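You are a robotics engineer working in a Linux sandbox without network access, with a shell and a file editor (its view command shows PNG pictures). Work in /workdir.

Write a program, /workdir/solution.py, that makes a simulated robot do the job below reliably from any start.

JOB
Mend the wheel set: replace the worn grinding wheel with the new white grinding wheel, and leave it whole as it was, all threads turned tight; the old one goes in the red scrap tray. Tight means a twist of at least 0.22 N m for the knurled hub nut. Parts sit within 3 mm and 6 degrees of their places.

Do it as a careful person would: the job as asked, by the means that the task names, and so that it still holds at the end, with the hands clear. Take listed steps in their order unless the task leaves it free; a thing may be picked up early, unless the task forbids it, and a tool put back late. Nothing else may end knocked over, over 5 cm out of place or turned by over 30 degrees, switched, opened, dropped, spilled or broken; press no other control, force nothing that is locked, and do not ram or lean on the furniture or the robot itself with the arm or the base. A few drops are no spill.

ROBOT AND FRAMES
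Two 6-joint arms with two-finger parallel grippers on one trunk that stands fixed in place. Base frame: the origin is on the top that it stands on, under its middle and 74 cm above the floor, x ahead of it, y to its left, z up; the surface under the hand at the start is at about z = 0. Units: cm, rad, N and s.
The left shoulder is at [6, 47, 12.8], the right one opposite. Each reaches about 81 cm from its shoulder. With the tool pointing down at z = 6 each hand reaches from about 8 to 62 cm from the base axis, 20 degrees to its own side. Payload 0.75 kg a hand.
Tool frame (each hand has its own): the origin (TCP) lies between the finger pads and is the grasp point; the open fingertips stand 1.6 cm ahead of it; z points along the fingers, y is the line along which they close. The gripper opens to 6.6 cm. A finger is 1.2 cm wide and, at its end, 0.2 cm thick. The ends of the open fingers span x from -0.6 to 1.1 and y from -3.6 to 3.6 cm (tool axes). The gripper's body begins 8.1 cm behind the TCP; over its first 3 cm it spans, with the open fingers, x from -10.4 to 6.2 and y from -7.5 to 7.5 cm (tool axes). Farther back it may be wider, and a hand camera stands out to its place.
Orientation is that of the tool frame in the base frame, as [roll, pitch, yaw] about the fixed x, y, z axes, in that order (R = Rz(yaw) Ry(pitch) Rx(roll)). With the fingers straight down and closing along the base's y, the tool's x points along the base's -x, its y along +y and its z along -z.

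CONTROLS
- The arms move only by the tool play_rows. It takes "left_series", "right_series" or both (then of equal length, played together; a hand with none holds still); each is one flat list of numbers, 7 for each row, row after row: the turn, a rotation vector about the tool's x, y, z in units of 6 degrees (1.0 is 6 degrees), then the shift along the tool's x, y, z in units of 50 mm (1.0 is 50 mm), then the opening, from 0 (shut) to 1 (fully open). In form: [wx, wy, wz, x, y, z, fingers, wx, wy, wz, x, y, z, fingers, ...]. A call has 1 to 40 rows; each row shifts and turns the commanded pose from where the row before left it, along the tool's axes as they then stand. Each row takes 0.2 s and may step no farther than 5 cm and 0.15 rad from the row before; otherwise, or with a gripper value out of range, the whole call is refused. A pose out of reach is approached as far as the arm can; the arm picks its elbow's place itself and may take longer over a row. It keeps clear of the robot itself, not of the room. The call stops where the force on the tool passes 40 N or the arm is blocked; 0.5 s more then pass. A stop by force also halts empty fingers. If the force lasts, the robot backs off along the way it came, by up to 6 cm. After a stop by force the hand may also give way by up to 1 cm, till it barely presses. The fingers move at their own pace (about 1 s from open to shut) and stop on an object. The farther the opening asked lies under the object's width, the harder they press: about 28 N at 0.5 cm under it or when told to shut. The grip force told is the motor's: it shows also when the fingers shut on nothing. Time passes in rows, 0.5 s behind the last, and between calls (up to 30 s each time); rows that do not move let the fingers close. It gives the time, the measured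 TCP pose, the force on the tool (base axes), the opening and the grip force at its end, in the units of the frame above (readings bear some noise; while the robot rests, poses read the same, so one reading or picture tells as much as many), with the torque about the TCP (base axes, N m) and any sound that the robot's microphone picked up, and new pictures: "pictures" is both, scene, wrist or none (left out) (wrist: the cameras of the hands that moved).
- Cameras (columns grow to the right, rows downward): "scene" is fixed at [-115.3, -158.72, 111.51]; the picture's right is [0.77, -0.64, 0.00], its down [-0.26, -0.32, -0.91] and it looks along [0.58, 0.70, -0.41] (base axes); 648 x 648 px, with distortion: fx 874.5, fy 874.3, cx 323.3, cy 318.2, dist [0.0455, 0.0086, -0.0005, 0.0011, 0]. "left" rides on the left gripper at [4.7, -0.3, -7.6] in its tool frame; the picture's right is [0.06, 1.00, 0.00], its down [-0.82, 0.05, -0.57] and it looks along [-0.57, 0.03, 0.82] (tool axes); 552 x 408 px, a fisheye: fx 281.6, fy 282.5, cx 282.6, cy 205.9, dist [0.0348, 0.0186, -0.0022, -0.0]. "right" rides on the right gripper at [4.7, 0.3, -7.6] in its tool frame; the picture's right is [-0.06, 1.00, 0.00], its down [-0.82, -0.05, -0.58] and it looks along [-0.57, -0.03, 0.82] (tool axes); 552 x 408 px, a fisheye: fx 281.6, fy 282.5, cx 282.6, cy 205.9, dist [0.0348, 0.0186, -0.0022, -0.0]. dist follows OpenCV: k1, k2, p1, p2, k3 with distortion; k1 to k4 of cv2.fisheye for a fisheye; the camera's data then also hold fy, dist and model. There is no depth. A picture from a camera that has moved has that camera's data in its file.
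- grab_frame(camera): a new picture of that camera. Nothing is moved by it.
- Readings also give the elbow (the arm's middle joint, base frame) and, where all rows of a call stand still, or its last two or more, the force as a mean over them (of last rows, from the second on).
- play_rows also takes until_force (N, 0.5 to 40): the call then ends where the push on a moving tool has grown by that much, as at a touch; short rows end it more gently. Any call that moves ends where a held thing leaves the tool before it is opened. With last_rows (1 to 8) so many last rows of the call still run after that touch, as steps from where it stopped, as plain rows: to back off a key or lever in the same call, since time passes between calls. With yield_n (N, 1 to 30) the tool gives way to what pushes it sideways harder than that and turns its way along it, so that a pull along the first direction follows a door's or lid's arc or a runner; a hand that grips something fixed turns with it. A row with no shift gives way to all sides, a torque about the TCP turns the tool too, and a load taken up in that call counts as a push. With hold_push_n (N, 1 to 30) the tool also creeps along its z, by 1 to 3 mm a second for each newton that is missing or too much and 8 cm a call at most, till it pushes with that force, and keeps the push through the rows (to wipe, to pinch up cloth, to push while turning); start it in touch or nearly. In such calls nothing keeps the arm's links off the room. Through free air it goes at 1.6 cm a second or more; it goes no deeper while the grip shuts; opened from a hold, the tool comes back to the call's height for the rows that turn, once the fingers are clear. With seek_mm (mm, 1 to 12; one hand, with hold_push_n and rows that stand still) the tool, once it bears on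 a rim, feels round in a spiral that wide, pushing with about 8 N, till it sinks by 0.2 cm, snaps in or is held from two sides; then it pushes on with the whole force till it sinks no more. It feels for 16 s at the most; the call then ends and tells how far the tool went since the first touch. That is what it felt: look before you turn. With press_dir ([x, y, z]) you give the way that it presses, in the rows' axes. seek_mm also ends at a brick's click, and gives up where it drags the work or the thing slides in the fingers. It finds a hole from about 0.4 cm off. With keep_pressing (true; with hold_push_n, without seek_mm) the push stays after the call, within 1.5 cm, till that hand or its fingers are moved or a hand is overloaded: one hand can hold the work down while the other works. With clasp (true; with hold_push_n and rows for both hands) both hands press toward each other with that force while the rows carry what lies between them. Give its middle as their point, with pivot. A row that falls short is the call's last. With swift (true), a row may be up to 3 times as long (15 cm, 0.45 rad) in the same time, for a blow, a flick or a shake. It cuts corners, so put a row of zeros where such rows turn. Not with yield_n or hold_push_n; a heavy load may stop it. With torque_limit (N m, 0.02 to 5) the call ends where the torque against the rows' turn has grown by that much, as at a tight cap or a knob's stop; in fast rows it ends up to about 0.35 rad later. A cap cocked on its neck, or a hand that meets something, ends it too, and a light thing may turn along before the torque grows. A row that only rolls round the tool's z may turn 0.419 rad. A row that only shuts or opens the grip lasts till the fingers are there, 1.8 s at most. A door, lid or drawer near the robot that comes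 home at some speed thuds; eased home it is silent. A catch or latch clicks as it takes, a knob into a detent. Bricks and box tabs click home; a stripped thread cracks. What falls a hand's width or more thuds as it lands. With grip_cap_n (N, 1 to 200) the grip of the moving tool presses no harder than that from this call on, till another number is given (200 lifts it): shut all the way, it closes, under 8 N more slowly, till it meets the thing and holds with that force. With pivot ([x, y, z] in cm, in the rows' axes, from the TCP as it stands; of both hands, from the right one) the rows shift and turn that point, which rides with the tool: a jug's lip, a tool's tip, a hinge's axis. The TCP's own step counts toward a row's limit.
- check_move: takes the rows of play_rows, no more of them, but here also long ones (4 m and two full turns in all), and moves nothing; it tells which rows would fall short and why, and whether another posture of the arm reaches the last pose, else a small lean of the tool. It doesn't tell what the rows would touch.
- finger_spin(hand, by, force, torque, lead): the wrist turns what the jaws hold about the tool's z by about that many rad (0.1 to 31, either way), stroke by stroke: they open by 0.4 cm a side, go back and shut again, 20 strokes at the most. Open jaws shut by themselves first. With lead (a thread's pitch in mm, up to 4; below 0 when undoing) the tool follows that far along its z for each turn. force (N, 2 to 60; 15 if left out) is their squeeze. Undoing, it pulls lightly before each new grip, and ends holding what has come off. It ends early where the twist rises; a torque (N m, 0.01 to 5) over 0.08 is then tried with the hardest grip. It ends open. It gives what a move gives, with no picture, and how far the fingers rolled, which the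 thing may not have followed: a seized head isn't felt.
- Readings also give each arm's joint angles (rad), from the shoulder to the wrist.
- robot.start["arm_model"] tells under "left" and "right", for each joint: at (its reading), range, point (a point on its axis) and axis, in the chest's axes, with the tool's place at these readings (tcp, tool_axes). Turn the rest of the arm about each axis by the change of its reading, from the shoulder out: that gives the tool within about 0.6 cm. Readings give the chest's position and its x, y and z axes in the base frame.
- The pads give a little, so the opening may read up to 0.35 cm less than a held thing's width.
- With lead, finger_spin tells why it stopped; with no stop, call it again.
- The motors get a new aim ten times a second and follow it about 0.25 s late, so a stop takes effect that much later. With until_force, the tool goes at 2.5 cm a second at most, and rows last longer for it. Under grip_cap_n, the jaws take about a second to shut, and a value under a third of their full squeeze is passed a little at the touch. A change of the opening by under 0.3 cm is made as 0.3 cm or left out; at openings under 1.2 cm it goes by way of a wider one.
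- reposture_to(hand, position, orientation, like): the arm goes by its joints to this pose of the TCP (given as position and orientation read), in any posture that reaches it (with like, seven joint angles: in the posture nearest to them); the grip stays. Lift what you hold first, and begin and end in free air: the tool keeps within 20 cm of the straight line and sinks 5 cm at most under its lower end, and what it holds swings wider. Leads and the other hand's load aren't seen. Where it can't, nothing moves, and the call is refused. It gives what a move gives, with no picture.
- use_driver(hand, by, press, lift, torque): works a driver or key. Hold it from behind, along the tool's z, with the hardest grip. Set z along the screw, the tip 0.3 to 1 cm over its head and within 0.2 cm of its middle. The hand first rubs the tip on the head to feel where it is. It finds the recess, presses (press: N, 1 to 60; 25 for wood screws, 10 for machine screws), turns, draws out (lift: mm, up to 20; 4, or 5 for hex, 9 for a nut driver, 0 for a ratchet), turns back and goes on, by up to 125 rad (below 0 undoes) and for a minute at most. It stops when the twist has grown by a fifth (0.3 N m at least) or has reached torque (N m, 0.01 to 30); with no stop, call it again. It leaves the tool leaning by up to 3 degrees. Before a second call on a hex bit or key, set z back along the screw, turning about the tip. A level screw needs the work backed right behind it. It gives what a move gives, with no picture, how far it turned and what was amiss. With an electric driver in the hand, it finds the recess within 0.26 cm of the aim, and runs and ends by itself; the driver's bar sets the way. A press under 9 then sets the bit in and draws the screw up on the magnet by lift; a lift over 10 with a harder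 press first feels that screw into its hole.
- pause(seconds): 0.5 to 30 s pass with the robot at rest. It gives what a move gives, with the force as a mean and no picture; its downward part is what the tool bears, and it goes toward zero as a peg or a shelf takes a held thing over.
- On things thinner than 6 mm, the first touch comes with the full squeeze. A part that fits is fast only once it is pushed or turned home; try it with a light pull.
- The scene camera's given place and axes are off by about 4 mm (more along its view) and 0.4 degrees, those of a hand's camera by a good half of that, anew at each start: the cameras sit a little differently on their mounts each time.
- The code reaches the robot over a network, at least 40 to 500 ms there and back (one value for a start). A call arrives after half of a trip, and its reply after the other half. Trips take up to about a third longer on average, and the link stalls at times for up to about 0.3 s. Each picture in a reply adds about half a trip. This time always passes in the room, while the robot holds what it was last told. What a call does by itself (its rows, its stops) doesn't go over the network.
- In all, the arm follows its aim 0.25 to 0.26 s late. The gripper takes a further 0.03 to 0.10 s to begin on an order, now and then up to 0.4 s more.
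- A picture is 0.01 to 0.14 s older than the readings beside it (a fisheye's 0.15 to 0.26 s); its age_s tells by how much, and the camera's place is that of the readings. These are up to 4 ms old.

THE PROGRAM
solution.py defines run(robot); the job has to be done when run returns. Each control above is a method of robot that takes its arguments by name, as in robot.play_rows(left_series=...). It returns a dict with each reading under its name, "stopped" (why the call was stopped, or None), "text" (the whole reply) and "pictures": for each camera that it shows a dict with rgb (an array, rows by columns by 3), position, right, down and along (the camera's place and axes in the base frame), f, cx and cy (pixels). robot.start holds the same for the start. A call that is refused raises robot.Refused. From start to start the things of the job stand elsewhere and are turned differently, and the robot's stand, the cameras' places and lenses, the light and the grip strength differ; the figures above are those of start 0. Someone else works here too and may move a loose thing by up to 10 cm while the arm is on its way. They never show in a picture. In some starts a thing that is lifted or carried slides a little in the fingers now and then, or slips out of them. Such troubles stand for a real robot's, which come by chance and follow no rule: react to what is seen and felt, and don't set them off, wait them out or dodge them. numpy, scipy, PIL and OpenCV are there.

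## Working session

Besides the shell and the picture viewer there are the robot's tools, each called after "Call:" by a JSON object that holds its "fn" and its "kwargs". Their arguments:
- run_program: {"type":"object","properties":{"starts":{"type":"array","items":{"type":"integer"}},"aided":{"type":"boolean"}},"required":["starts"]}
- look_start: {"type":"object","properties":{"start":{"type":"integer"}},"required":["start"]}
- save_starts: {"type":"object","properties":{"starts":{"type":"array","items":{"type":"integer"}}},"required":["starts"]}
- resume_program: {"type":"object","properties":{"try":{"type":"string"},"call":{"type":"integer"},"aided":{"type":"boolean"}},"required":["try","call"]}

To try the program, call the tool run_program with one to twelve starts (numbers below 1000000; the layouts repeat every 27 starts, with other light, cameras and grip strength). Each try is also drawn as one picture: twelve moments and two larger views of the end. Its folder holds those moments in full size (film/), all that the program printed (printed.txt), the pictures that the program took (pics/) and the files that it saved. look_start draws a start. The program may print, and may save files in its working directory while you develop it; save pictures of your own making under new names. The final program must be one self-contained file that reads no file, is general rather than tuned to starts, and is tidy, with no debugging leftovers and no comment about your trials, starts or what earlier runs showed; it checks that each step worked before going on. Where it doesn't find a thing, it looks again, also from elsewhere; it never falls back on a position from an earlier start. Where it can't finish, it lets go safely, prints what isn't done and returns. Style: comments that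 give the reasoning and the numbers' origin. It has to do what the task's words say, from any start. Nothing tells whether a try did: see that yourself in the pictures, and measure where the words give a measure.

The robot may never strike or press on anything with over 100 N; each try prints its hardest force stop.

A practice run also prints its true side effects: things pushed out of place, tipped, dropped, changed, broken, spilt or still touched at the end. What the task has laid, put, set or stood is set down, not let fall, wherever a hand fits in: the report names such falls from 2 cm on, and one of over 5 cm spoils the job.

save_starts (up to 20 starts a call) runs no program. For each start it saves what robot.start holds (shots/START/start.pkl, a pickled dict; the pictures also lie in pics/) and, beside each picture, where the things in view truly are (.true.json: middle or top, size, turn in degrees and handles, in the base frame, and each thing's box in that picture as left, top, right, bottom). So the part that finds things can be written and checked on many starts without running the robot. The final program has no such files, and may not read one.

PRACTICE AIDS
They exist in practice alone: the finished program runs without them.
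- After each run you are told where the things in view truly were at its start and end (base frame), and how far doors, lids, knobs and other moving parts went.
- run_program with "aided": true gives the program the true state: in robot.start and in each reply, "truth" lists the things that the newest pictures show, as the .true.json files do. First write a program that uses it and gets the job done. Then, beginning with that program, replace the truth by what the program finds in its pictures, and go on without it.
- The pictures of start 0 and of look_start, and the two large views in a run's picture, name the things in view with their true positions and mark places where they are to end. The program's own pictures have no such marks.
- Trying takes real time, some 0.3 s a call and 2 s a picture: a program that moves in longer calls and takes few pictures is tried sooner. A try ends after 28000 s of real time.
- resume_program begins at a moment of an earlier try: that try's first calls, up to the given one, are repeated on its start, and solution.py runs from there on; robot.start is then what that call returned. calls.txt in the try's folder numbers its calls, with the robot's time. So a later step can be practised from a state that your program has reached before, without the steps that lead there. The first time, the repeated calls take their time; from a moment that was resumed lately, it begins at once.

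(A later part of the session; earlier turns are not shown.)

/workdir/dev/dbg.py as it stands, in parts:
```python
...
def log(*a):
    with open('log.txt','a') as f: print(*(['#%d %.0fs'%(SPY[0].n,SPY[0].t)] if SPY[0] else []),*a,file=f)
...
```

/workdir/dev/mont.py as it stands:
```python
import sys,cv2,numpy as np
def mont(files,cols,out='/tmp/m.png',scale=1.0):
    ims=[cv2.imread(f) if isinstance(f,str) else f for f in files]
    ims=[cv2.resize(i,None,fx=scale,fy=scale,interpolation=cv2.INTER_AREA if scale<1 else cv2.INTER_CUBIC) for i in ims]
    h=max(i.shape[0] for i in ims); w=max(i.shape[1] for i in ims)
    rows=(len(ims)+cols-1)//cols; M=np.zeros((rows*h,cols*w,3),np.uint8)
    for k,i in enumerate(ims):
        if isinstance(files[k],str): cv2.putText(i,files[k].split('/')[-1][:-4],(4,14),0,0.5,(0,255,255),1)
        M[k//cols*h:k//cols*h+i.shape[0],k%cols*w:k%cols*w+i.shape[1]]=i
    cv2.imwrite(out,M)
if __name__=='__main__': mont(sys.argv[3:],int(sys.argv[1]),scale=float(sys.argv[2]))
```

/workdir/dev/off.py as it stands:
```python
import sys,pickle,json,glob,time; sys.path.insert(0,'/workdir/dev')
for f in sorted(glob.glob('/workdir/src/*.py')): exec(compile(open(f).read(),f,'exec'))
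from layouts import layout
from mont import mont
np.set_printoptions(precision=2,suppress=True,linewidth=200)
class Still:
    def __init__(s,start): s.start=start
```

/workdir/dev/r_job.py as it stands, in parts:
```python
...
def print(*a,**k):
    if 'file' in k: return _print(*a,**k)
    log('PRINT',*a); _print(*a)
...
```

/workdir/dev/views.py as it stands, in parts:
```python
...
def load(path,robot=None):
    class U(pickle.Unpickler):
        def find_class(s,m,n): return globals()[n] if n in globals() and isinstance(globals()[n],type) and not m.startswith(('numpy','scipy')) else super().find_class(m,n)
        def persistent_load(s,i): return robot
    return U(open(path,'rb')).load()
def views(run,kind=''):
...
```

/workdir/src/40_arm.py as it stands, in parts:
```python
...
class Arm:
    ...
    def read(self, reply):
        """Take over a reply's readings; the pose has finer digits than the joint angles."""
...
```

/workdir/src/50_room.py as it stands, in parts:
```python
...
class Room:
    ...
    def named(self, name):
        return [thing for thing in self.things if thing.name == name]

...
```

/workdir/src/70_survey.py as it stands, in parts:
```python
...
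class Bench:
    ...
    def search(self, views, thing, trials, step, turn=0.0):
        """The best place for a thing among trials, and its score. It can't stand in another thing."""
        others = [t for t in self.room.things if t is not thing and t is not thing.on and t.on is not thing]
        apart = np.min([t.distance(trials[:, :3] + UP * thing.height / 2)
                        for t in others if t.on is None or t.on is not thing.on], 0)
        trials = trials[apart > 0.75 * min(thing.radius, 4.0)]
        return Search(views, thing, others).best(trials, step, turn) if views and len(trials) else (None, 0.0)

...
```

```bash
cd /workdir; cat > dev/t_tray.py <<'E'
exec(open('/workdir/dev/views.py').read())
import re
A=[]
for run in sorted(glob.glob('/workdir/runs/03[678]_start*')):
    (job,shift),_=load(sorted(glob.glob(run+'/s??.pkl'))[0]); t0=job.room.named('tray')[0]
    L=open(run+'/log.txt').read()
    m=re.search(r'refind True tray \[(.*?)\] err \[(.*?)\] tilt .*? true \[(.*?)\]',L)
    w=re.search(r'refind True worn wheel \[(.*?)\] err \[(.*?)\] tilt .*? true \[(.*?)\]',L)
    if not m: print(run,'no truth'); continue
    true=np.array(m[3].split(','),float); e=np.array(m[2].split(),float)[:2]; e0=(t0.p-shift-true)[:2]
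    d=(np.array(w[3].split(','),float)-true)@t0.R
    print(run[14:],'survey',e0,'refind',e,'wheel in tray',d[:2])
E
export OMP_NUM_THREADS=1 OPENBLAS_NUM_THREADS=1; python3 dev/t_tray.py; python3 dev/mont.py 3 0.8 runs/038_start115/v*refindtray.jpg
```

```text
036_start24 survey [0.65 1.14] refind [0.66 0.99] wheel in tray [1.47 1.  ]
036_start25 survey [-0.15  0.19] refind [-0.19  0.16] wheel in tray [ 0.43 -0.68]
036_start28 survey [-0.14  0.08] refind [0.05 0.07] wheel in tray [0.   1.43]
036_start30 survey [0.03 0.12] refind [0.11 0.11] wheel in tray [-0.08 -1.2 ]
036_start32 survey [ 0.1  -0.19] refind [ 0.11 -0.58] wheel in tray [0.85 1.15]
036_start33 survey [-0.12 -0.16] refind [-0.1  -0.13] wheel in tray [-0.08 -0.18]
036_start36 survey [-0.08 -0.09] refind [ 0.08 -0.05] wheel in tray [1.4  0.04]
036_start37 survey [ 0.01 -0.04] refind [0.03 0.01] wheel in tray [0.72 0.46]
036_start39 survey [ 0.19 -0.07] refind [0.2  0.03] wheel in tray [ 1.11 -0.09]
036_start46 survey [0.01 0.13] refind [-0.04  0.04] wheel in tray [0.08 0.8 ]
036_start48 survey [-0.11  0.09] refind [0.03 0.07] wheel in tray [-0.1 -0.8]
036_start49 survey [-0.15  0.06] refind [-0.    0.03] wheel in tray [ 0.12 -0.99]
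037_start100 survey [0.05 0.17] refind [0.01 0.12] wheel in tray [0.16 0.27]
037_start101 survey [ 0.21 -0.12] refind [ 0.18 -0.48] wheel in tray [1.12 0.88]
037_start102 survey [-0.07  0.1 ] refind [0.05 0.07] wheel in tray [-0.33 -1.77]
037_start103 survey [-0.09  0.04] refind [-0.    0.05] wheel in tray [0.04 0.51]
037_start104 survey [-0.11 -0.05] refind [ 0.02 -0.05] wheel in tray [-0.52 -1.47]
037_start105 survey [-0.07  0.06] refind [-0.06  0.05] wheel in tray [0.13 0.39]
037_start106 survey [-0.13  0.16] refind [0.01 0.13] wheel in tray [ 0.32 -0.49]
037_start107 survey [-0.01 -0.09] refind [-0.1  -0.07] wheel in tray [-1.06  0.64]
037_start108 survey [-0.02 -0.05] refind [ 0.25 -0.08] wheel in tray [-0.99 -0.44]
037_start109 survey [0.   0.12] refind [0.03 0.08] wheel in tray [-0.15  1.67]
037_start110 survey [-0.11 -0.02] refind [-0.01 -0.02] wheel in tray [-0.01  0.32]
037_start111 survey [0.02 0.1 ] refind [0.11 0.07] wheel in tray [ 0.12 -1.31]
038_start103 survey [-0.07  0.06] refind [-0.04  0.06] wheel in tray [-0.17  0.58]
038_start105 survey [-0.06  0.07] refind [-0.06  0.03] wheel in tray [ 0.15 -0.71]
038_start112 survey [-1.32  1.02] refind [-0.84 -1.14] wheel in tray [0.09 1.41]
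038_start113 survey [ 0.09 -0.21] refind [ 0.12 -0.55] wheel in tray [0.62 0.99]
038_start114 survey [-0.12 -0.17] refind [-0.1  -0.14] wheel in tray [-0.35 -1.05]
038_start115 survey [ 0.68 -1.41] refind [-1.01 -0.92] wheel in tray [0.75 0.75]
038_start116 survey [ 0.05 -0.02] refind [ 0.11 -0.02] wheel in tray [0.17 0.39]
038_start117 survey [-0.09 -0.11] refind [ 0.04 -0.07] wheel in tray [1.4  0.04]
038_start118 survey [-0.02 -0.06] refind [0.01 0.02] wheel in tray [0.78 0.04]
038_start119 survey [ 0.27 -0.04] refind [0.39 0.03] wheel in tray [1.08 0.21]
038_start120 survey [ 0.11 -0.02] refind [0.2 0.1] wheel in tray [ 1.34 -0.1 ]
038_start121 survey [-0.21 -0.04] refind [-0.27 -0.46] wheel in tray [-0.21  0.54]
```

View /tmp/m.png

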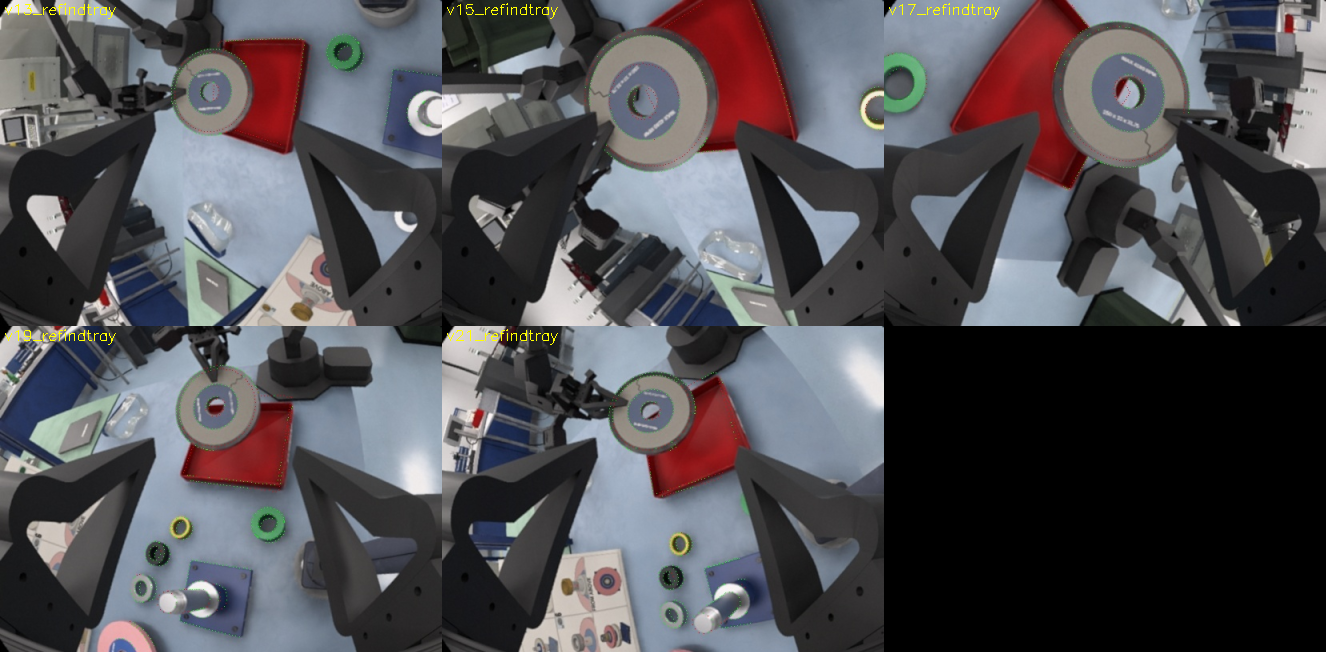

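```bash
cd /workdir && ls && ls src dev runs | head -120 && wc -l src/* && cat dev/build.sh
```

```text
__pycache__
dev
old
pics
runs
shots
solution.py
src
start0
dev:
anal.py
anal2.py
base0.py
base1.py
build.sh
cam0.py
coll0.py
dbg.py
dims.py
exp1.py
exp10.py
exp2.py
exp3.py
exp4.py
exp5.py
exp6.py
exp7.py
exp8.py
exp9.py
exp_common.py
exp_mast.py
feas.py
fitlog.py
kin.py
layouts.py
ld.py
mock.py
mont.py
off.py
r_job.py
r_survey.py
rec.py
servo.py
servo2.py
sub.py
summ.sh
t_clip.py
t_col.py
t_cover.py
t_elbow.py
t_g2.py
t_g3.py
t_g4.py
t_g5.py
t_g6.py
t_grip.py
t_low.py
t_map.py
t_mast.py
t_mast2.py
t_plan.py
t_rim.py
t_ring.py
t_servo.py
t_sites.py
t_supp.py
t_surv.py
t_tray.py
t_why.py
t_worn.py
views.py
vis1.py
why.py
x_rim.py

runs:
002_start1
004_start0
005_start4
006_start4
006_start9
007_start3
008_start3
009_start2
010_start2
011_start2
012_start2
013_start2
013_start7
014_start2
014_start7
015_start2
016_start2
017_start2
018_start2
019_start2
020_start2
021_start2
022_start2
023_start0
023_start3
024_start0
024_start3
025_start1
025_start4
025_start6
025_start7
026_start9
027_start1
027_start19
027_start6
027_start9
028_start1
028_start19
028_start6
028_start9
029_start1
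029_start15
029_start19
029_start26
029_start6
029_start9
030_start19
031_start0
031_start1
031_start10
031_start15
031_start19
031_start2
   201 src/10_geometry.py
   183 src/20_things.py
   273 src/30_vision.py
   221 src/40_arm.py
   135 src/50_room.py
   329 src/60_ways.py
   182 src/70_survey.py
   309 src/80_handling.py
   171 src/90_job.py
  2004 total
#!/bin/sh
# usage: build.sh [extra files]
cd /workdir; cat src/*.py "$@" > solution.py; python3 -m py_compile solution.py
```

```bash
cd /workdir && cat src/10_geometry.py src/20_things.py src/30_vision.py
```

```text
import itertools

import numpy as np
import cv2
from scipy.spatial.transform import Rotation

UP = np.array([0.0, 0.0, 1.0])


class Trouble(Exception):
    """The job can't go on."""


class Mishap(Trouble):
    """A step went wrong in a way that is worth another attempt."""


# ---------------------------------------------------------------- geometry

def about(axis, angle):
    """Rotation matrices about a coordinate axis (0, 1, 2), for one angle or an array of them."""
    R, i, j = np.zeros(np.shape(angle) + (3, 3)), (axis + 1) % 3, (axis + 2) % 3
    R[..., axis, axis], R[..., i, i], R[..., j, j] = 1, np.cos(angle), np.cos(angle)
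    R[..., j, i], R[..., i, j] = np.sin(angle), -np.sin(angle)
    return R


def from_rotvec(vector):
    return Rotation.from_rotvec(vector).as_matrix()


def to_rotvec(matrix):
    return Rotation.from_matrix(matrix).as_rotvec()


def unit(v):
    return v / (np.linalg.norm(v, axis=-1, keepdims=True) + 1e-12)


def wrap(angle):
    return (angle + np.pi) % (2 * np.pi) - np.pi


def heading(angle):
    return np.array([np.cos(angle), np.sin(angle), 0.0])


def axes(z, x):
    """The frame with this z axis whose x axis is as near to `x` as can be."""
    z = unit(np.asarray(z, float))
    x = unit(x - z * np.dot(x, z))
    return np.column_stack([x, np.cross(z, x), z])


def between(poses, step=1.5, turn=0.08):
    """Poses (position, rotation) along straight lines through the given ones, as two arrays."""
    ps, Rs = [poses[0][0]], [poses[0][1]]
    for (p0, R0), (p1, R1) in zip(poses, poses[1:]):
        w = to_rotvec(R0.T @ R1)
        n = max(1, int(np.ceil(max(np.linalg.norm(p1 - p0) / step, np.linalg.norm(w) / turn))))
        for t in np.arange(1, n + 1) / n:
            ps.append(p0 + t * (p1 - p0))
            Rs.append(R0 @ from_rotvec(t * w))
    return np.array(ps), np.array(Rs)


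# ---------------------------------------------------------------- kinematics

# Link vectors in cm with all joints at zero, worked out from robot.start["arm_model"].
UPPER_ARM, FOREARM, HAND = np.array([5.95, 0.0, 30.0]), 30.0, 19.98
PINCH = 5.8  # from the TCP to the middle of a wheel held by its rim; the fingers then lap it by 3.3 cm

# What the readings of an arm get wrong, with the spread expected of each figure: the zeros of
# the six joints (the wrist's make up the stated 2 to 6 degrees), the base's place and lean,
# and the hand camera's place and turn on its mount (stated as about 2 mm and 0.2 degrees).
ERROR_SPREAD = np.r_[np.radians([0.8, 0.8, 0.8, 3, 3, 3]), [0.5] * 3, np.radians([0.6] * 2),
                     [0.25] * 3, np.radians([0.25] * 3)]


class Chain:
    """Kinematics of one arm. With `error` at zero it is the model that the readings follow."""

    def __init__(self, side, start):
        model = start["arm_model"][side]
        self.sign = np.sign(model["axis"][0][2])
        self.shoulder = np.add(model["point"][1], start["chest position"])
        self.limits = np.delete(model["range"], 2, axis=0).T
        self.error = np.zeros(len(ERROR_SPREAD))

    def base(self):
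        return self.shoulder + self.error[6:9], from_rotvec(np.r_[self.error[9:11], 0.0])

    def links(self, q):
        """Orientations of the six links, then the places of shoulder, elbow, wrist and TCP."""
        q = np.asarray(q) + self.error[:6]
        shoulder, R = self.base()
        turns = []
        for j, axis in enumerate((2, 1, 1, 2, 1, 2)):
            R = R @ about(axis, q[..., j] * (self.sign if axis == 2 else 1))
            turns.append(R)
        elbow = shoulder + turns[1] @ UPPER_ARM
        wrist = elbow + FOREARM * turns[2][..., 2]
        return turns, shoulder + 0 * elbow, elbow, wrist, wrist + HAND * R[..., 2]

    def pose(self, q):
        turns, _, _, _, tcp = self.links(q)
        return tcp, turns[5]

    def jacobian(self, q):
        """Motion of the TCP (cm) and turn of the tool (rad) per radian of each joint."""
        turns, shoulder, elbow, wrist, tcp = self.links(q)
        ax = np.stack([R[..., 1] if j in (1, 2, 4) else self.sign * R[..., 2]
                       for j, R in enumerate(turns)], -2)
        at = np.stack([shoulder, shoulder, elbow, wrist, wrist, wrist], -2)
        return np.cross(ax, tcp[..., None, :] - at), ax

    def torques(self, q, weight):
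        """The torques (N m) on the joints from the arm's own weight, and from a wheel's in the fingers."""
        turns, (shift, turn) = self.links(q)[0], self.jacobian(q)
        # Mass times lever (kg m) of all that a joint carries; estimates that only have to fit the sag.
        hand = 0.08 * turns[5][..., 2]
        fore = hand + 0.45 * turns[2][..., 2]
        upper = fore + turns[1] @ [0.15, 0, 0.75]
        own = (np.cross(np.stack([upper, upper, fore, hand, hand, hand], -2), -9.81 * UP) * turn).sum(-1)
        return own, -weight / 100 * (shift + np.cross(turn, PINCH * turns[5][..., None, :, 2]))[..., 2]

    def solve(self, p, R, bend):
        """Elbow-up joint angles for poses, the wrist bent to the side `bend` (+1 or -1).

        NaN where out of reach; the limits are left to `margin`."""
        shoulder, lean = self.base()
        R = lean.T @ R
        d = (p - shoulder) @ lean - HAND * R[..., 2]
        upper, span = np.linalg.norm(UPPER_ARM), np.linalg.norm(d, axis=-1)
        span = np.where((span < upper + FOREARM - 0.1) & (span > 5), span, np.nan)
        yaw = np.arctan2(d[..., 1], d[..., 0])
        line = np.arctan2(np.hypot(d[..., 0], d[..., 1]), d[..., 2])
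        lift = (line - np.arccos((upper ** 2 + span ** 2 - FOREARM ** 2) / (2 * upper * span))
                - np.arctan2(UPPER_ARM[0], UPPER_ARM[2]))
        fore = line + np.arccos((FOREARM ** 2 + span ** 2 - upper ** 2) / (2 * FOREARM * span))
        M = np.swapaxes(about(2, yaw) @ about(1, np.nan_to_num(fore)), -1, -2) @ R
        roll = np.arctan2(bend * M[..., 1, 2], bend * M[..., 0, 2])
        spin = np.arctan2(bend * M[..., 2, 1], -bend * M[..., 2, 0])
        pitch = bend * np.arccos(np.clip(M[..., 2, 2], -1, 1))
        q = np.stack([self.sign * yaw, lift, fore - lift, self.sign * roll, pitch, self.sign * spin], -1)
        return wrap(q - self.error[:6])

    def margin(self, q):
        """How far (rad) the joints are from their ends; below zero also where there is no solution."""
        return np.nan_to_num(np.minimum(q - self.limits[0], self.limits[1] - q), nan=-1.0).min(-1)


BODY_SPHERES = 21  # so many of the hand's spheres, the last ones, are not on the fingers


def hand_spheres(gap):
    """The hand as spheres (x, y, z, radius) in the tool frame, the fingers `gap` cm apart.

    The rail and the bracket on -x have the stated spans; the fingers' taper is as the
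    other hand's camera sees it."""
    finger = [(0.25, 0.2, 1.2, 0.45), (0.2, 0.7, -0.4, 0.8), (0.9, 1.2, -2.5, 1.1), (-0.9, 1.2, -2.5, 1.1),
              (2.0, 1.6, -5.0, 1.3), (-2.0, 1.6, -5.0, 1.3), (1.2, 1.6, -7.0, 1.3), (-1.2, 1.6, -7.0, 1.3)]
    spheres = [(x, s * (gap / 2 + y), z, r) for s in (-1, 1) for x, y, z, r in finger]
    spheres += [(x, y, z, 0.3) for x in (-2, 2) for y in (-7.2, -4.5, 4.5, 7.2) for z in (-8.4, -10.2)]
    spheres += [(4.5, 0, -9, 1.8), (0, 0, -12, 3), (0, 0, -16, 3.3), (-5, 0, -13, 2), (-8.3, 0, -13, 2.9)]
    return np.array(spheres)


def arm_spheres(chain, q, hand):
    """Centres (poses, spheres, 3) and radii of the spheres on the hand, upper arm and forearm."""
    turns, shoulder, elbow, wrist, tcp = chain.links(np.atleast_2d(q))
    on_hand = tcp[:, None] + hand[:, :3] @ np.swapaxes(turns[5], 1, 2)
    on_arm = [shoulder + length * turns[1][..., 2] for length in (6, 12, 18, 24, 30)]
    on_arm += [elbow + t * (wrist - elbow) for t in np.linspace(0, 1, 6)]
    radii = [3.5, 3, 3, 3, 3, 3.6, 3.1, 3.1, 3.1, 3.1, 3.8]
    return np.concatenate([on_hand, np.stack(on_arm, 1)], 1), np.r_[hand[:, 3], radii]


def box_distance(excess):
    """Signed distance to a box or cylinder from how far a point lies beyond each of its half sizes."""
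    return np.linalg.norm(np.maximum(excess, 0), axis=-1) + np.minimum(excess.max(-1), 0)


def rod_distance(P, a, b, radius):
    v = np.subtract(b, a)
    t = np.clip((P - a) @ v / (v @ v), 0, 1)
    return np.linalg.norm(P - a - t[..., None] * v, axis=-1) - radius


def sphere_gaps(P, radii, Q, other_radii):
    return (np.linalg.norm(P[:, :, None] - Q[:, None], axis=-1) - other_radii).min(2) - radii


def base_distance(P, shoulder):
    """Distance to an arm's base: a cone round its plate and motor, the shoulder and the box behind it."""
    X = P - shoulder * [1, 1, 0]
    radial = np.hypot(X[..., 0], X[..., 1])
    cone = radial - np.interp(X[..., 2], (1.5, 9.0), (10.5, 6.5))
    return np.min([box_distance(np.stack([0.88 * cone, X[..., 2] - 9.0], -1)),
                   box_distance(np.stack([radial - 5.5, X[..., 2] - 16.0], -1)),
                   box_distance(np.abs(X - [-14, 0, 0]) - [6.5, 5.5, 6.0])], 0)


# ---------------------------------------------------------------- the things

# Colours (RGB) of upward faces in even light, on a scale where the bench has the first one.
COLOURS = {"bench": (140, 165, 195), "pink": (270, 198, 210), "label": (76, 110, 190),
           "white": (262, 267, 266), "black": (62, 64, 69), "brass": (192, 166, 80),
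           "steel": (184, 189, 197), "green": (68, 140, 96), "tan": (172, 174, 170),
           "soot": (88, 90, 93), "faded": (112, 130, 164), "blue": (25, 45, 100),
           "red": (140, 27, 31), "grey": (130, 130, 128), "paper": (215, 210, 200)}


def disc(radius, foot, top, colour, bore=0.0):
    return ("disc", (radius, bore), foot, top, colour)


def block(half_x, half_y, foot, top, colour):
    return ("block", (half_x, half_y), foot, top, colour)


def wheel_shape(colour):
    """150 x 13 x 31.75 mm, as printed on the wheels' labels."""
    return [disc(7.5, 0, 1.3, colour, 1.7), disc(3.97, 1.3, 1.31, "label", 1.7)]


# Sizes in cm as measured in pictures, each thing from the middle of its foot and with the piece that
# is gripped first. The leaflet's block is larger than its sheet, since it is placed less exactly.
SHAPES = {
    "hub": [block(6, 6, 0, 1.05, "blue"), disc(2.4, 1.05, 5.9, "blue"), disc(2.9, 5.9, 6.9, "steel"),
            disc(1.52, 6.9, 14.9, "steel"), disc(1.3, 14.9, 16.65, "steel")],
    "worn wheel": [disc(7.5, 0, 1.3, "soot", 1.7), disc(6.85, 1.3, 1.305, "tan", 1.7),
                   disc(3.97, 1.3, 1.31, "faded", 1.7)],
    "white wheel": wheel_shape("white"), "pink wheel": wheel_shape("pink"),
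    "spacer": [disc(2.9, 0, 2.5, "green", 1.66)], "flange": [disc(2.9, 0, 1.6, "steel", 1.66)],
    "collar": [disc(2.25, 0, 1.5, "brass", 1.66)], "nut": [disc(2.44, 0, 2.0, "black", 1.43)],
    "rest": [disc(2.8, 0.63, 3.4, "white"), disc(4.5, 0, 0.63, "black"), disc(1.2, 3.4, 4.3, "white")],
    "tray": [block(10, 11, 0, 3, "red")],
    "leaflet": [block(1.5, 22, 0, 32, "paper")],
    "mast foot": [disc(5.0, 0, 4.3, "grey"), disc(4.0, 4.3, 11, "blue")], "mast": [disc(3.0, 0, 52, "blue")],
}

# Height of each part's foot on the hub: the hub's shoulder plus the parts under it.
SEATS = {"worn wheel": 6.9, "white wheel": 6.9, "spacer": 8.2, "pink wheel": 10.7, "flange": 12.0,
         "collar": 13.6, "nut": 15.15}
SPINDLE_TIP, SPINDLE_STEP = 16.65, 14.6  # under the step a bore has only 0.6 mm of play
ON_REST, IN_TRAY = 3.4, 0.4  # heights of a wheel's foot there


def circle(radius, z, count=16):
    t = np.linspace(0, 2 * np.pi, count, endpoint=False)
    return np.column_stack([radius * np.cos(t), radius * np.sin(t), z + 0 * t])


def rectangle(half_x, half_y, z):
    points = circle(1, z, 24)
    points[:, :2] *= [half_x, half_y] / np.abs(points[:, :2]).max(1, keepdims=True)
    return points


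def sheet(ys, zs, x=0.0):
    return np.array([(x, y, z) for y in ys for z in zs])


def wheel_marks(colour):
    return [(circle(7.0, 1.3), colour, True), (circle(4.6, 1.3), colour, True),
            (circle(3.5, 1.3), "label", True), (circle(8.5, 0.65), colour, False)]


def ring_marks(name):
    _, (radius, bore), _, top, colour = SHAPES[name][0]
    return [(circle(0.7 * radius + 0.3 * bore, top), colour, True), (circle(0.3 * radius + 0.7 * bore, top), colour, True),
            (circle(radius + 1.0, top / 2), colour, False)]


def rim_marks(ring):
    """For a ring that stands on its rim, and so may show either face or neither."""
    colour = ring.pieces[0][4]
    return [(circle(ring.radius + out, z), colour, out < 0)
            for out in (-0.3, 0.5) for z in (-out, ring.height + out)]


# How a thing is recognised: groups of points on and around it that must, or must not, have a colour.
MARKS = {
    "pink wheel": wheel_marks("pink"), "white wheel": wheel_marks("white"),
    "worn wheel": [(circle(7.2, 1.3), "soot", True), (circle(6.2, 1.3), "tan", True),
                   (circle(4.6, 1.3), "tan", True), (circle(3.4, 1.3), "faded", True)],
    **{name: ring_marks(name) for name in ("spacer", "flange", "collar", "nut")},
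    "rest": [(circle(2.1, 3.4), "white", True), (circle(3.9, 0.63), "black", True),
             (circle(5.4, 0), "black", False)],
    "tray": [(rectangle(9.2, 10.2, 2.5), "red", True), (rectangle(11.3, 12.3, 1.5), "red", False)],
    "leaflet": [(sheet((-20, 20), np.arange(2, 30, 3)), "paper", True),
                (sheet(np.arange(-18, 19, 3), (1.0, 29.5)), "paper", True),
                (sheet((-22.5, 22.5), np.arange(1, 14, 2)), "paper", False),
                (sheet(np.arange(-18, 19, 3), (-0.8,), -1.3), "paper", False)],
}


class Thing:
    """A thing of known shape, its pose, and what it is `on` (None: the bench)."""

    def __init__(self, name, p, R=None, on=None):
        self.name, self.pieces, self.on = name, SHAPES[name], on
        self.p, self.R = np.array(p, float), np.eye(3) if R is None else R
        self.radius, self.height = self.pieces[0][1][0], self.pieces[0][3]
        self.is_wheel = name.endswith("wheel")
        self.outlined = name not in ("leaflet", "mast", "mast foot")  # those shapes are only rough

    @property
    def on_rim(self):
        return abs(self.R[2, 2]) < 0.1

    def distance(self, P):
        X = (P - self.p) @ self.R
        radial = np.hypot(X[..., 0], X[..., 1])[..., None]
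        found = []
        for kind, size, foot, top, _ in self.pieces:
            across = radial - size[0] if kind == "disc" else np.abs(X[..., :2]) - size
            if self.name == "tray":  # only its walls, 0.5 cm thick, stand in the way
                across = np.abs(box_distance(across)[..., None] + 0.25) - 0.25
            along = np.abs(X[..., 2:] - (foot + top) / 2) - (top - foot) / 2
            found.append(box_distance(np.concatenate([across, along], -1)))
        return np.min(found, 0)

    def outline(self, eye, step):
        """Points on all edges that `eye` might see, and the edges' directions (own frame)."""
        eye = (eye - self.p) @ self.R
        points, tangents = [], []

        def line(a, b):
            count = int(np.linalg.norm(b - a) / step)
< truncated lines 332-383 >
...OURS[name])  # sides get less light
    return depth, colour, face


# ---------------------------------------------------------------- pictures

# The hull of one finger in the tool frame (x, y beyond its inner tip, z).
FINGER_HULL = np.array([(-0.6, 0, 1.7), (0.7, 0, 1.7), (0.7, 0.3, 1.7), (3.4, 0.4, -4.8), (3.4, 2.9, -4.8),
                        (-3, 0.4, -5.5), (-3, 2.9, -5.5), (-2.4, 0.5, -8), (-2.4, 3, -8), (2, 3, -7)])


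def tint(colour):
    """A colour without its brightness; the offset keeps the grain of dark pixels out of it."""
    return unit(colour + 12.0)


def likeness(colour, expected):
    return np.exp(-np.square(tint(colour) - tint(expected)).sum(-1) / 0.04)


def camera_axes(picture):
    left, _, right = np.linalg.svd(np.column_stack([picture[k] for k in ("right", "down", "along")]))
    return left @ right


class View:
    """A picture from a hand. Its camera stands where the arm's calibrated chain puts it, plus a
    `slack` (shift and turn) of its own."""

    def __init__(self, picture, arm, room):
        self.picture, self.arm, self.q = picture, arm, arm.q.copy()
        self.rgb = picture["rgb"].astype(np.float32)
        self.slack = np.zeros(6)
        self.place()
        self.mask_fingers(arm.gap)
        self.balance(room)

    def mounted(self):
        p, R = self.arm.chain.pose(self.q)
        error = self.arm.chain.error
        return p + R @ (self.arm.camera_p + error[11:14]), R @ from_rotvec(error[14:]) @ self.arm.camera_R

    def place(self):
        p, R = self.mounted()
        self.p, self.R = p + self.slack[:3], from_rotvec(self.slack[3:]) @ R

    def error_jacobian(self):
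        """How the camera shifts and turns with each of the arm's error figures."""
        error, columns = self.arm.chain.error, []
        p, R = self.mounted()
        for i in range(len(error)):
            error[i] += 1e-4
            p1, R1 = self.mounted()
            error[i] -= 1e-4
            columns.append(np.r_[p1 - p, to_rotvec(R1 @ R.T)] / 1e-4)
        return np.array(columns).T

    def mask_fingers(self, gap):
        p, R = self.arm.chain.pose(self.q)
        mask = np.zeros(self.rgb.shape[:2], np.uint8)
        for side in (-1, 1):
            hull = (FINGER_HULL + [0, gap / 2, 0]) * [1, side, 1]
            points = np.array([a + t * (b - a) for a in hull for b in hull for t in (0, 0.25, 0.5)])
            cv2.fillConvexPoly(mask, cv2.convexHull(self.project(points @ R.T + p).astype(np.int32)), 1)
        self.clear = cv2.dilate(mask, np.ones((17, 17), np.uint8)) == 0
        fingers = self.rgb[mask > 0]
        self.black = fingers[fingers.max(1) <= max(70, np.percentile(fingers.max(1), 20))].mean(0) + 1e-3

    def balance(self, room):
        """Take out exposure and colour cast by the bench: that is what shows between the known
        things round the work and is somewhat bluer than the black fingers."""
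        P = np.mgrid[-23:24:1.5, -45:46:1.5, 0:1].reshape(3, -1).T + [room.middle[0], 0, 0]
        uv, bare = self.project(P), cast_rays(room.things, self.p, unit(P - self.p))[2] == 0
        seen = self.sample(uv[None])[0][self.shows(uv) & bare] + 1
        bluer = seen[:, 2] / seen[:, 0] * self.black[0] / self.black[2]
        seen = seen[(bluer > 1.06) & (bluer < 1.7) & (seen[:, 1] > 45)]
        if len(seen) > 40:
            self.arm.gain = COLOURS["bench"] / np.median(seen, 0)
        self.rgb *= self.arm.gain

    def off_centre(self, angle):
        """The fisheye's distance from the picture's centre, in focal lengths, for an angle off its axis."""
        return angle * np.polyval(np.r_[self.picture["dist"][::-1], 1], angle * angle)

    def project(self, P):
        X, picture = (P - self.p) @ self.R, self.picture
        r = np.hypot(X[..., :1], X[..., 1:2]) + 1e-9
        scale = self.off_centre(np.minimum(np.arctan2(r, X[..., 2:]), 1.6)) / r
        return X[..., :2] * scale * [picture["f"], picture["fy"]] + [picture["cx"], picture["cy"]]

    def depths(self, things):
        """How far each pixel's ray goes till it meets one of the things, for every fourth pixel."""
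        picture, angles = self.picture, np.linspace(0, 1.6, 80)
        v, u = np.mgrid[2:self.rgb.shape[0] + 2:4, 2:self.rgb.shape[1] + 2:4]
        x, y = (u - picture["cx"]) / picture["f"], (v - picture["cy"]) / picture["fy"]
        r = np.hypot(x, y) + 1e-9
        angle = np.interp(r, self.off_centre(angles), angles)
        rays = np.stack([x / r * np.sin(angle), y / r * np.sin(angle), np.cos(angle)], -1) @ self.R.T
        return cast_rays(things, self.p, rays.reshape(-1, 3))[0].reshape(u.shape)

    def coloured(self, name):
        """How much each pixel has a named colour, from 0 to 1; shade and shine are allowed for."""
        expected = np.array(COLOURS[name], np.float32)
        # A channel that the camera has clipped may well have been as bright as expected.
        seen = np.where(self.picture["rgb"] > 248, np.maximum(self.rgb, expected), self.rgb)
        seen = cv2.GaussianBlur(seen, (0, 0), 0.8)
        spread = 0.065 + 0.33 * np.linalg.norm(tint(expected) - tint(0 * expected))  # strong colours vary more
        brighter = np.log((seen.mean(2) + 20) / (expected.mean() + 20))
        off = (np.square((tint(seen) - tint(expected)) / spread).sum(2)
               + np.square(brighter / (1.0 if name in ("steel", "brass", "red") else 0.65)))
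        return 1 / (1 + off ** 2)

    def shows(self, uv, border=4):
        """Which pixel places lie in the picture and not behind the hand's own fingers."""
        limit = np.array(self.clear.shape[::-1]) - 1
        inside = ((uv > border) & (uv < limit - border)).all(-1)
        at = np.clip(uv, 0, limit).round().astype(int)
        return inside & self.clear[at[..., 1], at[..., 0]]

    def sample(self, uv):
        uv = uv.astype(np.float32)
        return cv2.remap(self.rgb, uv[..., 0], uv[..., 1], cv2.INTER_LINEAR, borderMode=cv2.BORDER_REPLICATE)


class Search:
    """Looks for a thing in some views by its marks; marks that the `others` hide don't count."""

    def __init__(self, views, thing, others):
        self.views, self.thing = views, thing
        self.marks = rim_marks(thing) if thing.on_rim else MARKS[thing.name]
        self.depths = [view.depths([t for t in others if t is not thing]) for view in views]
        self.colours = [{colour: view.coloured(colour) for _, colour, _ in self.marks} for view in views]

    def scores(self, trials):
        """From 0 to 1 for each trial (x, y, z, further turn about the vertical)."""
        trials = np.atleast_2d(trials)
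        turns, total = about(2, trials[:, 3]) @ self.thing.R, 1.0
        for points, colour, wanted in self.marks:
            P = trials[:, None, :3] + points @ np.swapaxes(turns, 1, 2)
            good = seen = 0
            for view, depths, colours in zip(self.views, self.depths, self.colours):
                uv = view.project(P)
                shown = view.shows(uv)
                u, v = np.moveaxis((uv * shown[..., None]).round().astype(int), -1, 0)
                shown &= np.linalg.norm(P - view.p, axis=-1) < depths[v // 4, u // 4] + 1.5
                like = colours[colour][v, u]
                good, seen = good + (shown * (like if wanted else 1 - like)).sum(1), seen + shown.sum(1)
            total = total * good / np.maximum(seen, 0.5 * len(points))  # half of a group has to be in view
        return total ** (1 / len(self.marks))

    def best(self, trials, step, turn=0.0):
        """The best of trials that lie `step` and `turn` apart, refined between them, and its score."""
        for _ in range(4):
            scores = self.scores(trials)
            # The score has a flat top, so take the middle of that.
            found = trials[scores.argmax()]
            near = (np.abs(trials - found) <= [1.01 * step, 1.01 * step, 0.01, 1.01 * turn]).all(1)
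            found = trials[near & (scores >= scores.max() - 0.01)].mean(0)
            step, turn = step / 2, turn / 2
            trials = found + np.mgrid[-2:3, -2:3, 0:1, -2:3].reshape(4, -1).T * [step, step, 0, turn]
            trials = np.unique(trials, axis=0)
        return found, scores.max()


class Edges:
    """The edges of the things that a view should show, with the colours on their two sides."""

    def __init__(self, view, things, spacing=4.0):
        self.view = view
        pixel, rows = 1 / view.picture["f"], []
        for i, thing in enumerate(things):
            if thing.outlined:
                own, along = thing.outline(view.p, spacing * pixel * np.linalg.norm(thing.p - view.p))
                rows.append(np.column_stack([own, own @ thing.R.T + thing.p, along @ thing.R.T,
                                             np.full(len(own), i)]))
        rows = np.vstack(rows)
        rows = rows[view.shows(view.project(rows[:, 3:6]))]
        rays = unit(rows[:, 3:6] - view.p)
        across = unit(np.cross(rays, rows[:, 6:9]))
        depth = cast_rays(things, view.p, rays)[0]
        (_, a, face_a), (_, b, face_b), (_, _, wide_a), (_, _, wide_b) = (
            cast_rays(things, view.p, rays + across * pixel * k) for k in (0.7, -0.7, 2.5, -2.5))
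        # Keep edges that nothing hides and that have 2.5 pixels of one face on either side.
        keep = ((depth > np.linalg.norm(rows[:, 3:6] - view.p, axis=1) - 0.15) & (face_a != face_b)
                & (face_a == wide_a) & (face_b == wide_b))
        rows, self.a, self.b = rows[keep], a[keep], b[keep]
        self.own, self.P, self.thing = rows[:, :3], rows[:, 3:6], rows[:, 9].astype(int)
        self.uv = view.project(self.P)
        along = unit(view.project(self.P + 0.01 * rows[:, 6:9]) - self.uv)
        self.normal = along[:, ::-1] * [1, -1]
        outward = view.project(self.P + 0.01 * across[keep]) - self.uv
        self.normal *= np.sign((outward * self.normal).sum(1))[:, None]
        self.target, self.score = self.uv, np.zeros(len(rows))
        self.miss = self.weight = self.score

    def match(self, reach):
        """Find each edge in the picture within `reach` pixels along its normal."""
        if not len(self.uv):
            return
        s = np.arange(-reach - 3, reach + 3.01, 0.5)
        line = self.uv[:, None] + s[:, None] * self.normal[:, None]
        sideways = self.normal[:, None, ::-1] * [1, -1]
        colours = np.mean([self.view.sample(line + k * sideways) for k in (-1.2, 0, 1.2)], 0)
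        a = (colours[:, 9:-3] + colours[:, 8:-4] + colours[:, 7:-5]) / 3
        b = (colours[:, 3:-9] + colours[:, 4:-8] + colours[:, 5:-7]) / 3
        step, s = np.linalg.norm(a - b, axis=2), s[6:-6]
        like_a = likeness(colours[:, 11:-1], self.a[:, None])
        like_b = likeness(colours[:, 1:-11], self.b[:, None])
        sense = np.maximum((unit(a - b) * unit(self.a - self.b)[:, None]).sum(2), 0)
        contrast = np.tanh(step / (0.06 * np.linalg.norm(a + b, axis=2) + 5))
        score = contrast * (0.25 + 0.75 * sense) * (0.3 * (like_a + like_b) + 0.4 * like_a * like_b)
        peak = np.pad((step[:, 1:-1] >= step[:, :-2]) & (step[:, 1:-1] > step[:, 2:]), ((0, 0), (1, 1)))
        j = np.clip((score * peak * np.exp(-0.5 * (s / reach) ** 2)).argmax(1), 1, len(s) - 2)
        i = np.arange(len(j))
        before, at, after = step[i, j - 1], step[i, j], step[i, j + 1]
        offset = s[j] + 0.25 * np.clip((before - after) / np.minimum(before - 2 * at + after, -1e-6), -1, 1)
        self.target = self.uv + offset[:, None] * self.normal
        self.score = (score * peak)[i, j]


def adjust(views, things, loose=(), slack=(0.03, 0.001), arms=(), reaches=(6, 4, 3, 2), edges=None):
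    """Fit poses so that the things' edges fall on those in the pictures (robust Gauss-Newton).

    loose: (things that move as one, spreads of their shift and turn), one entry for each group.
    slack: spreads (cm, rad) of each hand camera's own shift and turn.
    arms: the arms whose error figures are fitted too.
    edges: matches to begin with. Returns the matches of each view."""
    first_view, first_arm = 6 * len(loose), 6 * (len(loose) + len(views))
    count = len(ERROR_SPREAD)
    spreads = np.concatenate([spread for _, spread in loose] + [np.repeat(slack, 3)] * len(views)
                             + [ERROR_SPREAD] * len(arms))
    stiffness = 1 / np.maximum(spreads, 1e-6) ** 2
    moved = np.zeros(first_view)
    for reach in reaches:
        if edges is None or reach is not reaches[0]:
            edges = [Edges(view, things) for view in views]
            for found in edges:
                found.match(reach)
        by_error = [view.error_jacobian() if view.arm in arms else None for view in views]
        for _ in range(4):
            H = np.diag(stiffness)
            g = -stiffness * np.concatenate([moved] + [view.slack for view in views]
                                            + [arm.chain.error for arm in arms])
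            places, turns = np.array([t.p for t in things]), np.array([t.R for t in things])
            for k, (view, found) in enumerate(zip(views, edges)):
                P = places[found.thing] + np.einsum("nij,nj->ni", turns[found.thing], found.own)
                uv = view.project(P)
                G = np.stack([((view.project(P + 0.01 * e) - uv) * found.normal).sum(1) / 0.01
                              for e in np.eye(3)], 1)
                found.miss = ((found.target - uv) * found.normal).sum(1)
                found.weight = found.score * (found.score > 0.12) / (1 + (found.miss / (0.3 * reach)) ** 2) ** 2
                J = np.zeros((len(P), len(g)))
                for i, (group, _) in enumerate(loose):
                    of = np.isin(found.thing, [things.index(t) for t in group])
                    J[of, 6 * i:6 * i + 6] = np.hstack([G, np.cross(P - group[0].p, G)])[of]
                camera = -np.hstack([G, np.cross(P - view.p, G)])
                J[:, first_view + 6 * k:first_view + 6 * k + 6] = camera
                if by_error[k] is not None:
                    at = first_arm + count * arms.index(view.arm)
                    J[:, at:at + count] = camera @ by_error[k]
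                # Neighbouring edge points share their errors, so each counts as good to a pixel only.
                H += J.T @ (J * found.weight[:, None])
                g += J.T @ (found.miss * found.weight)
            step = np.linalg.solve(H, g)
            moved += step[:first_view]
            for i, (group, _) in enumerate(loose):
                pivot, turn = group[0].p, from_rotvec(step[6 * i + 3:6 * i + 6])
                for thing in group:
                    thing.p, thing.R = pivot + turn @ (thing.p - pivot) + step[6 * i:6 * i + 3], turn @ thing.R
            for i, arm in enumerate(arms):
                arm.chain.error += step[first_arm + count * i:first_arm + count * (i + 1)]
            for k, view in enumerate(views):
                view.slack += step[first_view + 6 * k:first_view + 6 * k + 6]
                view.place()
    return edges
```

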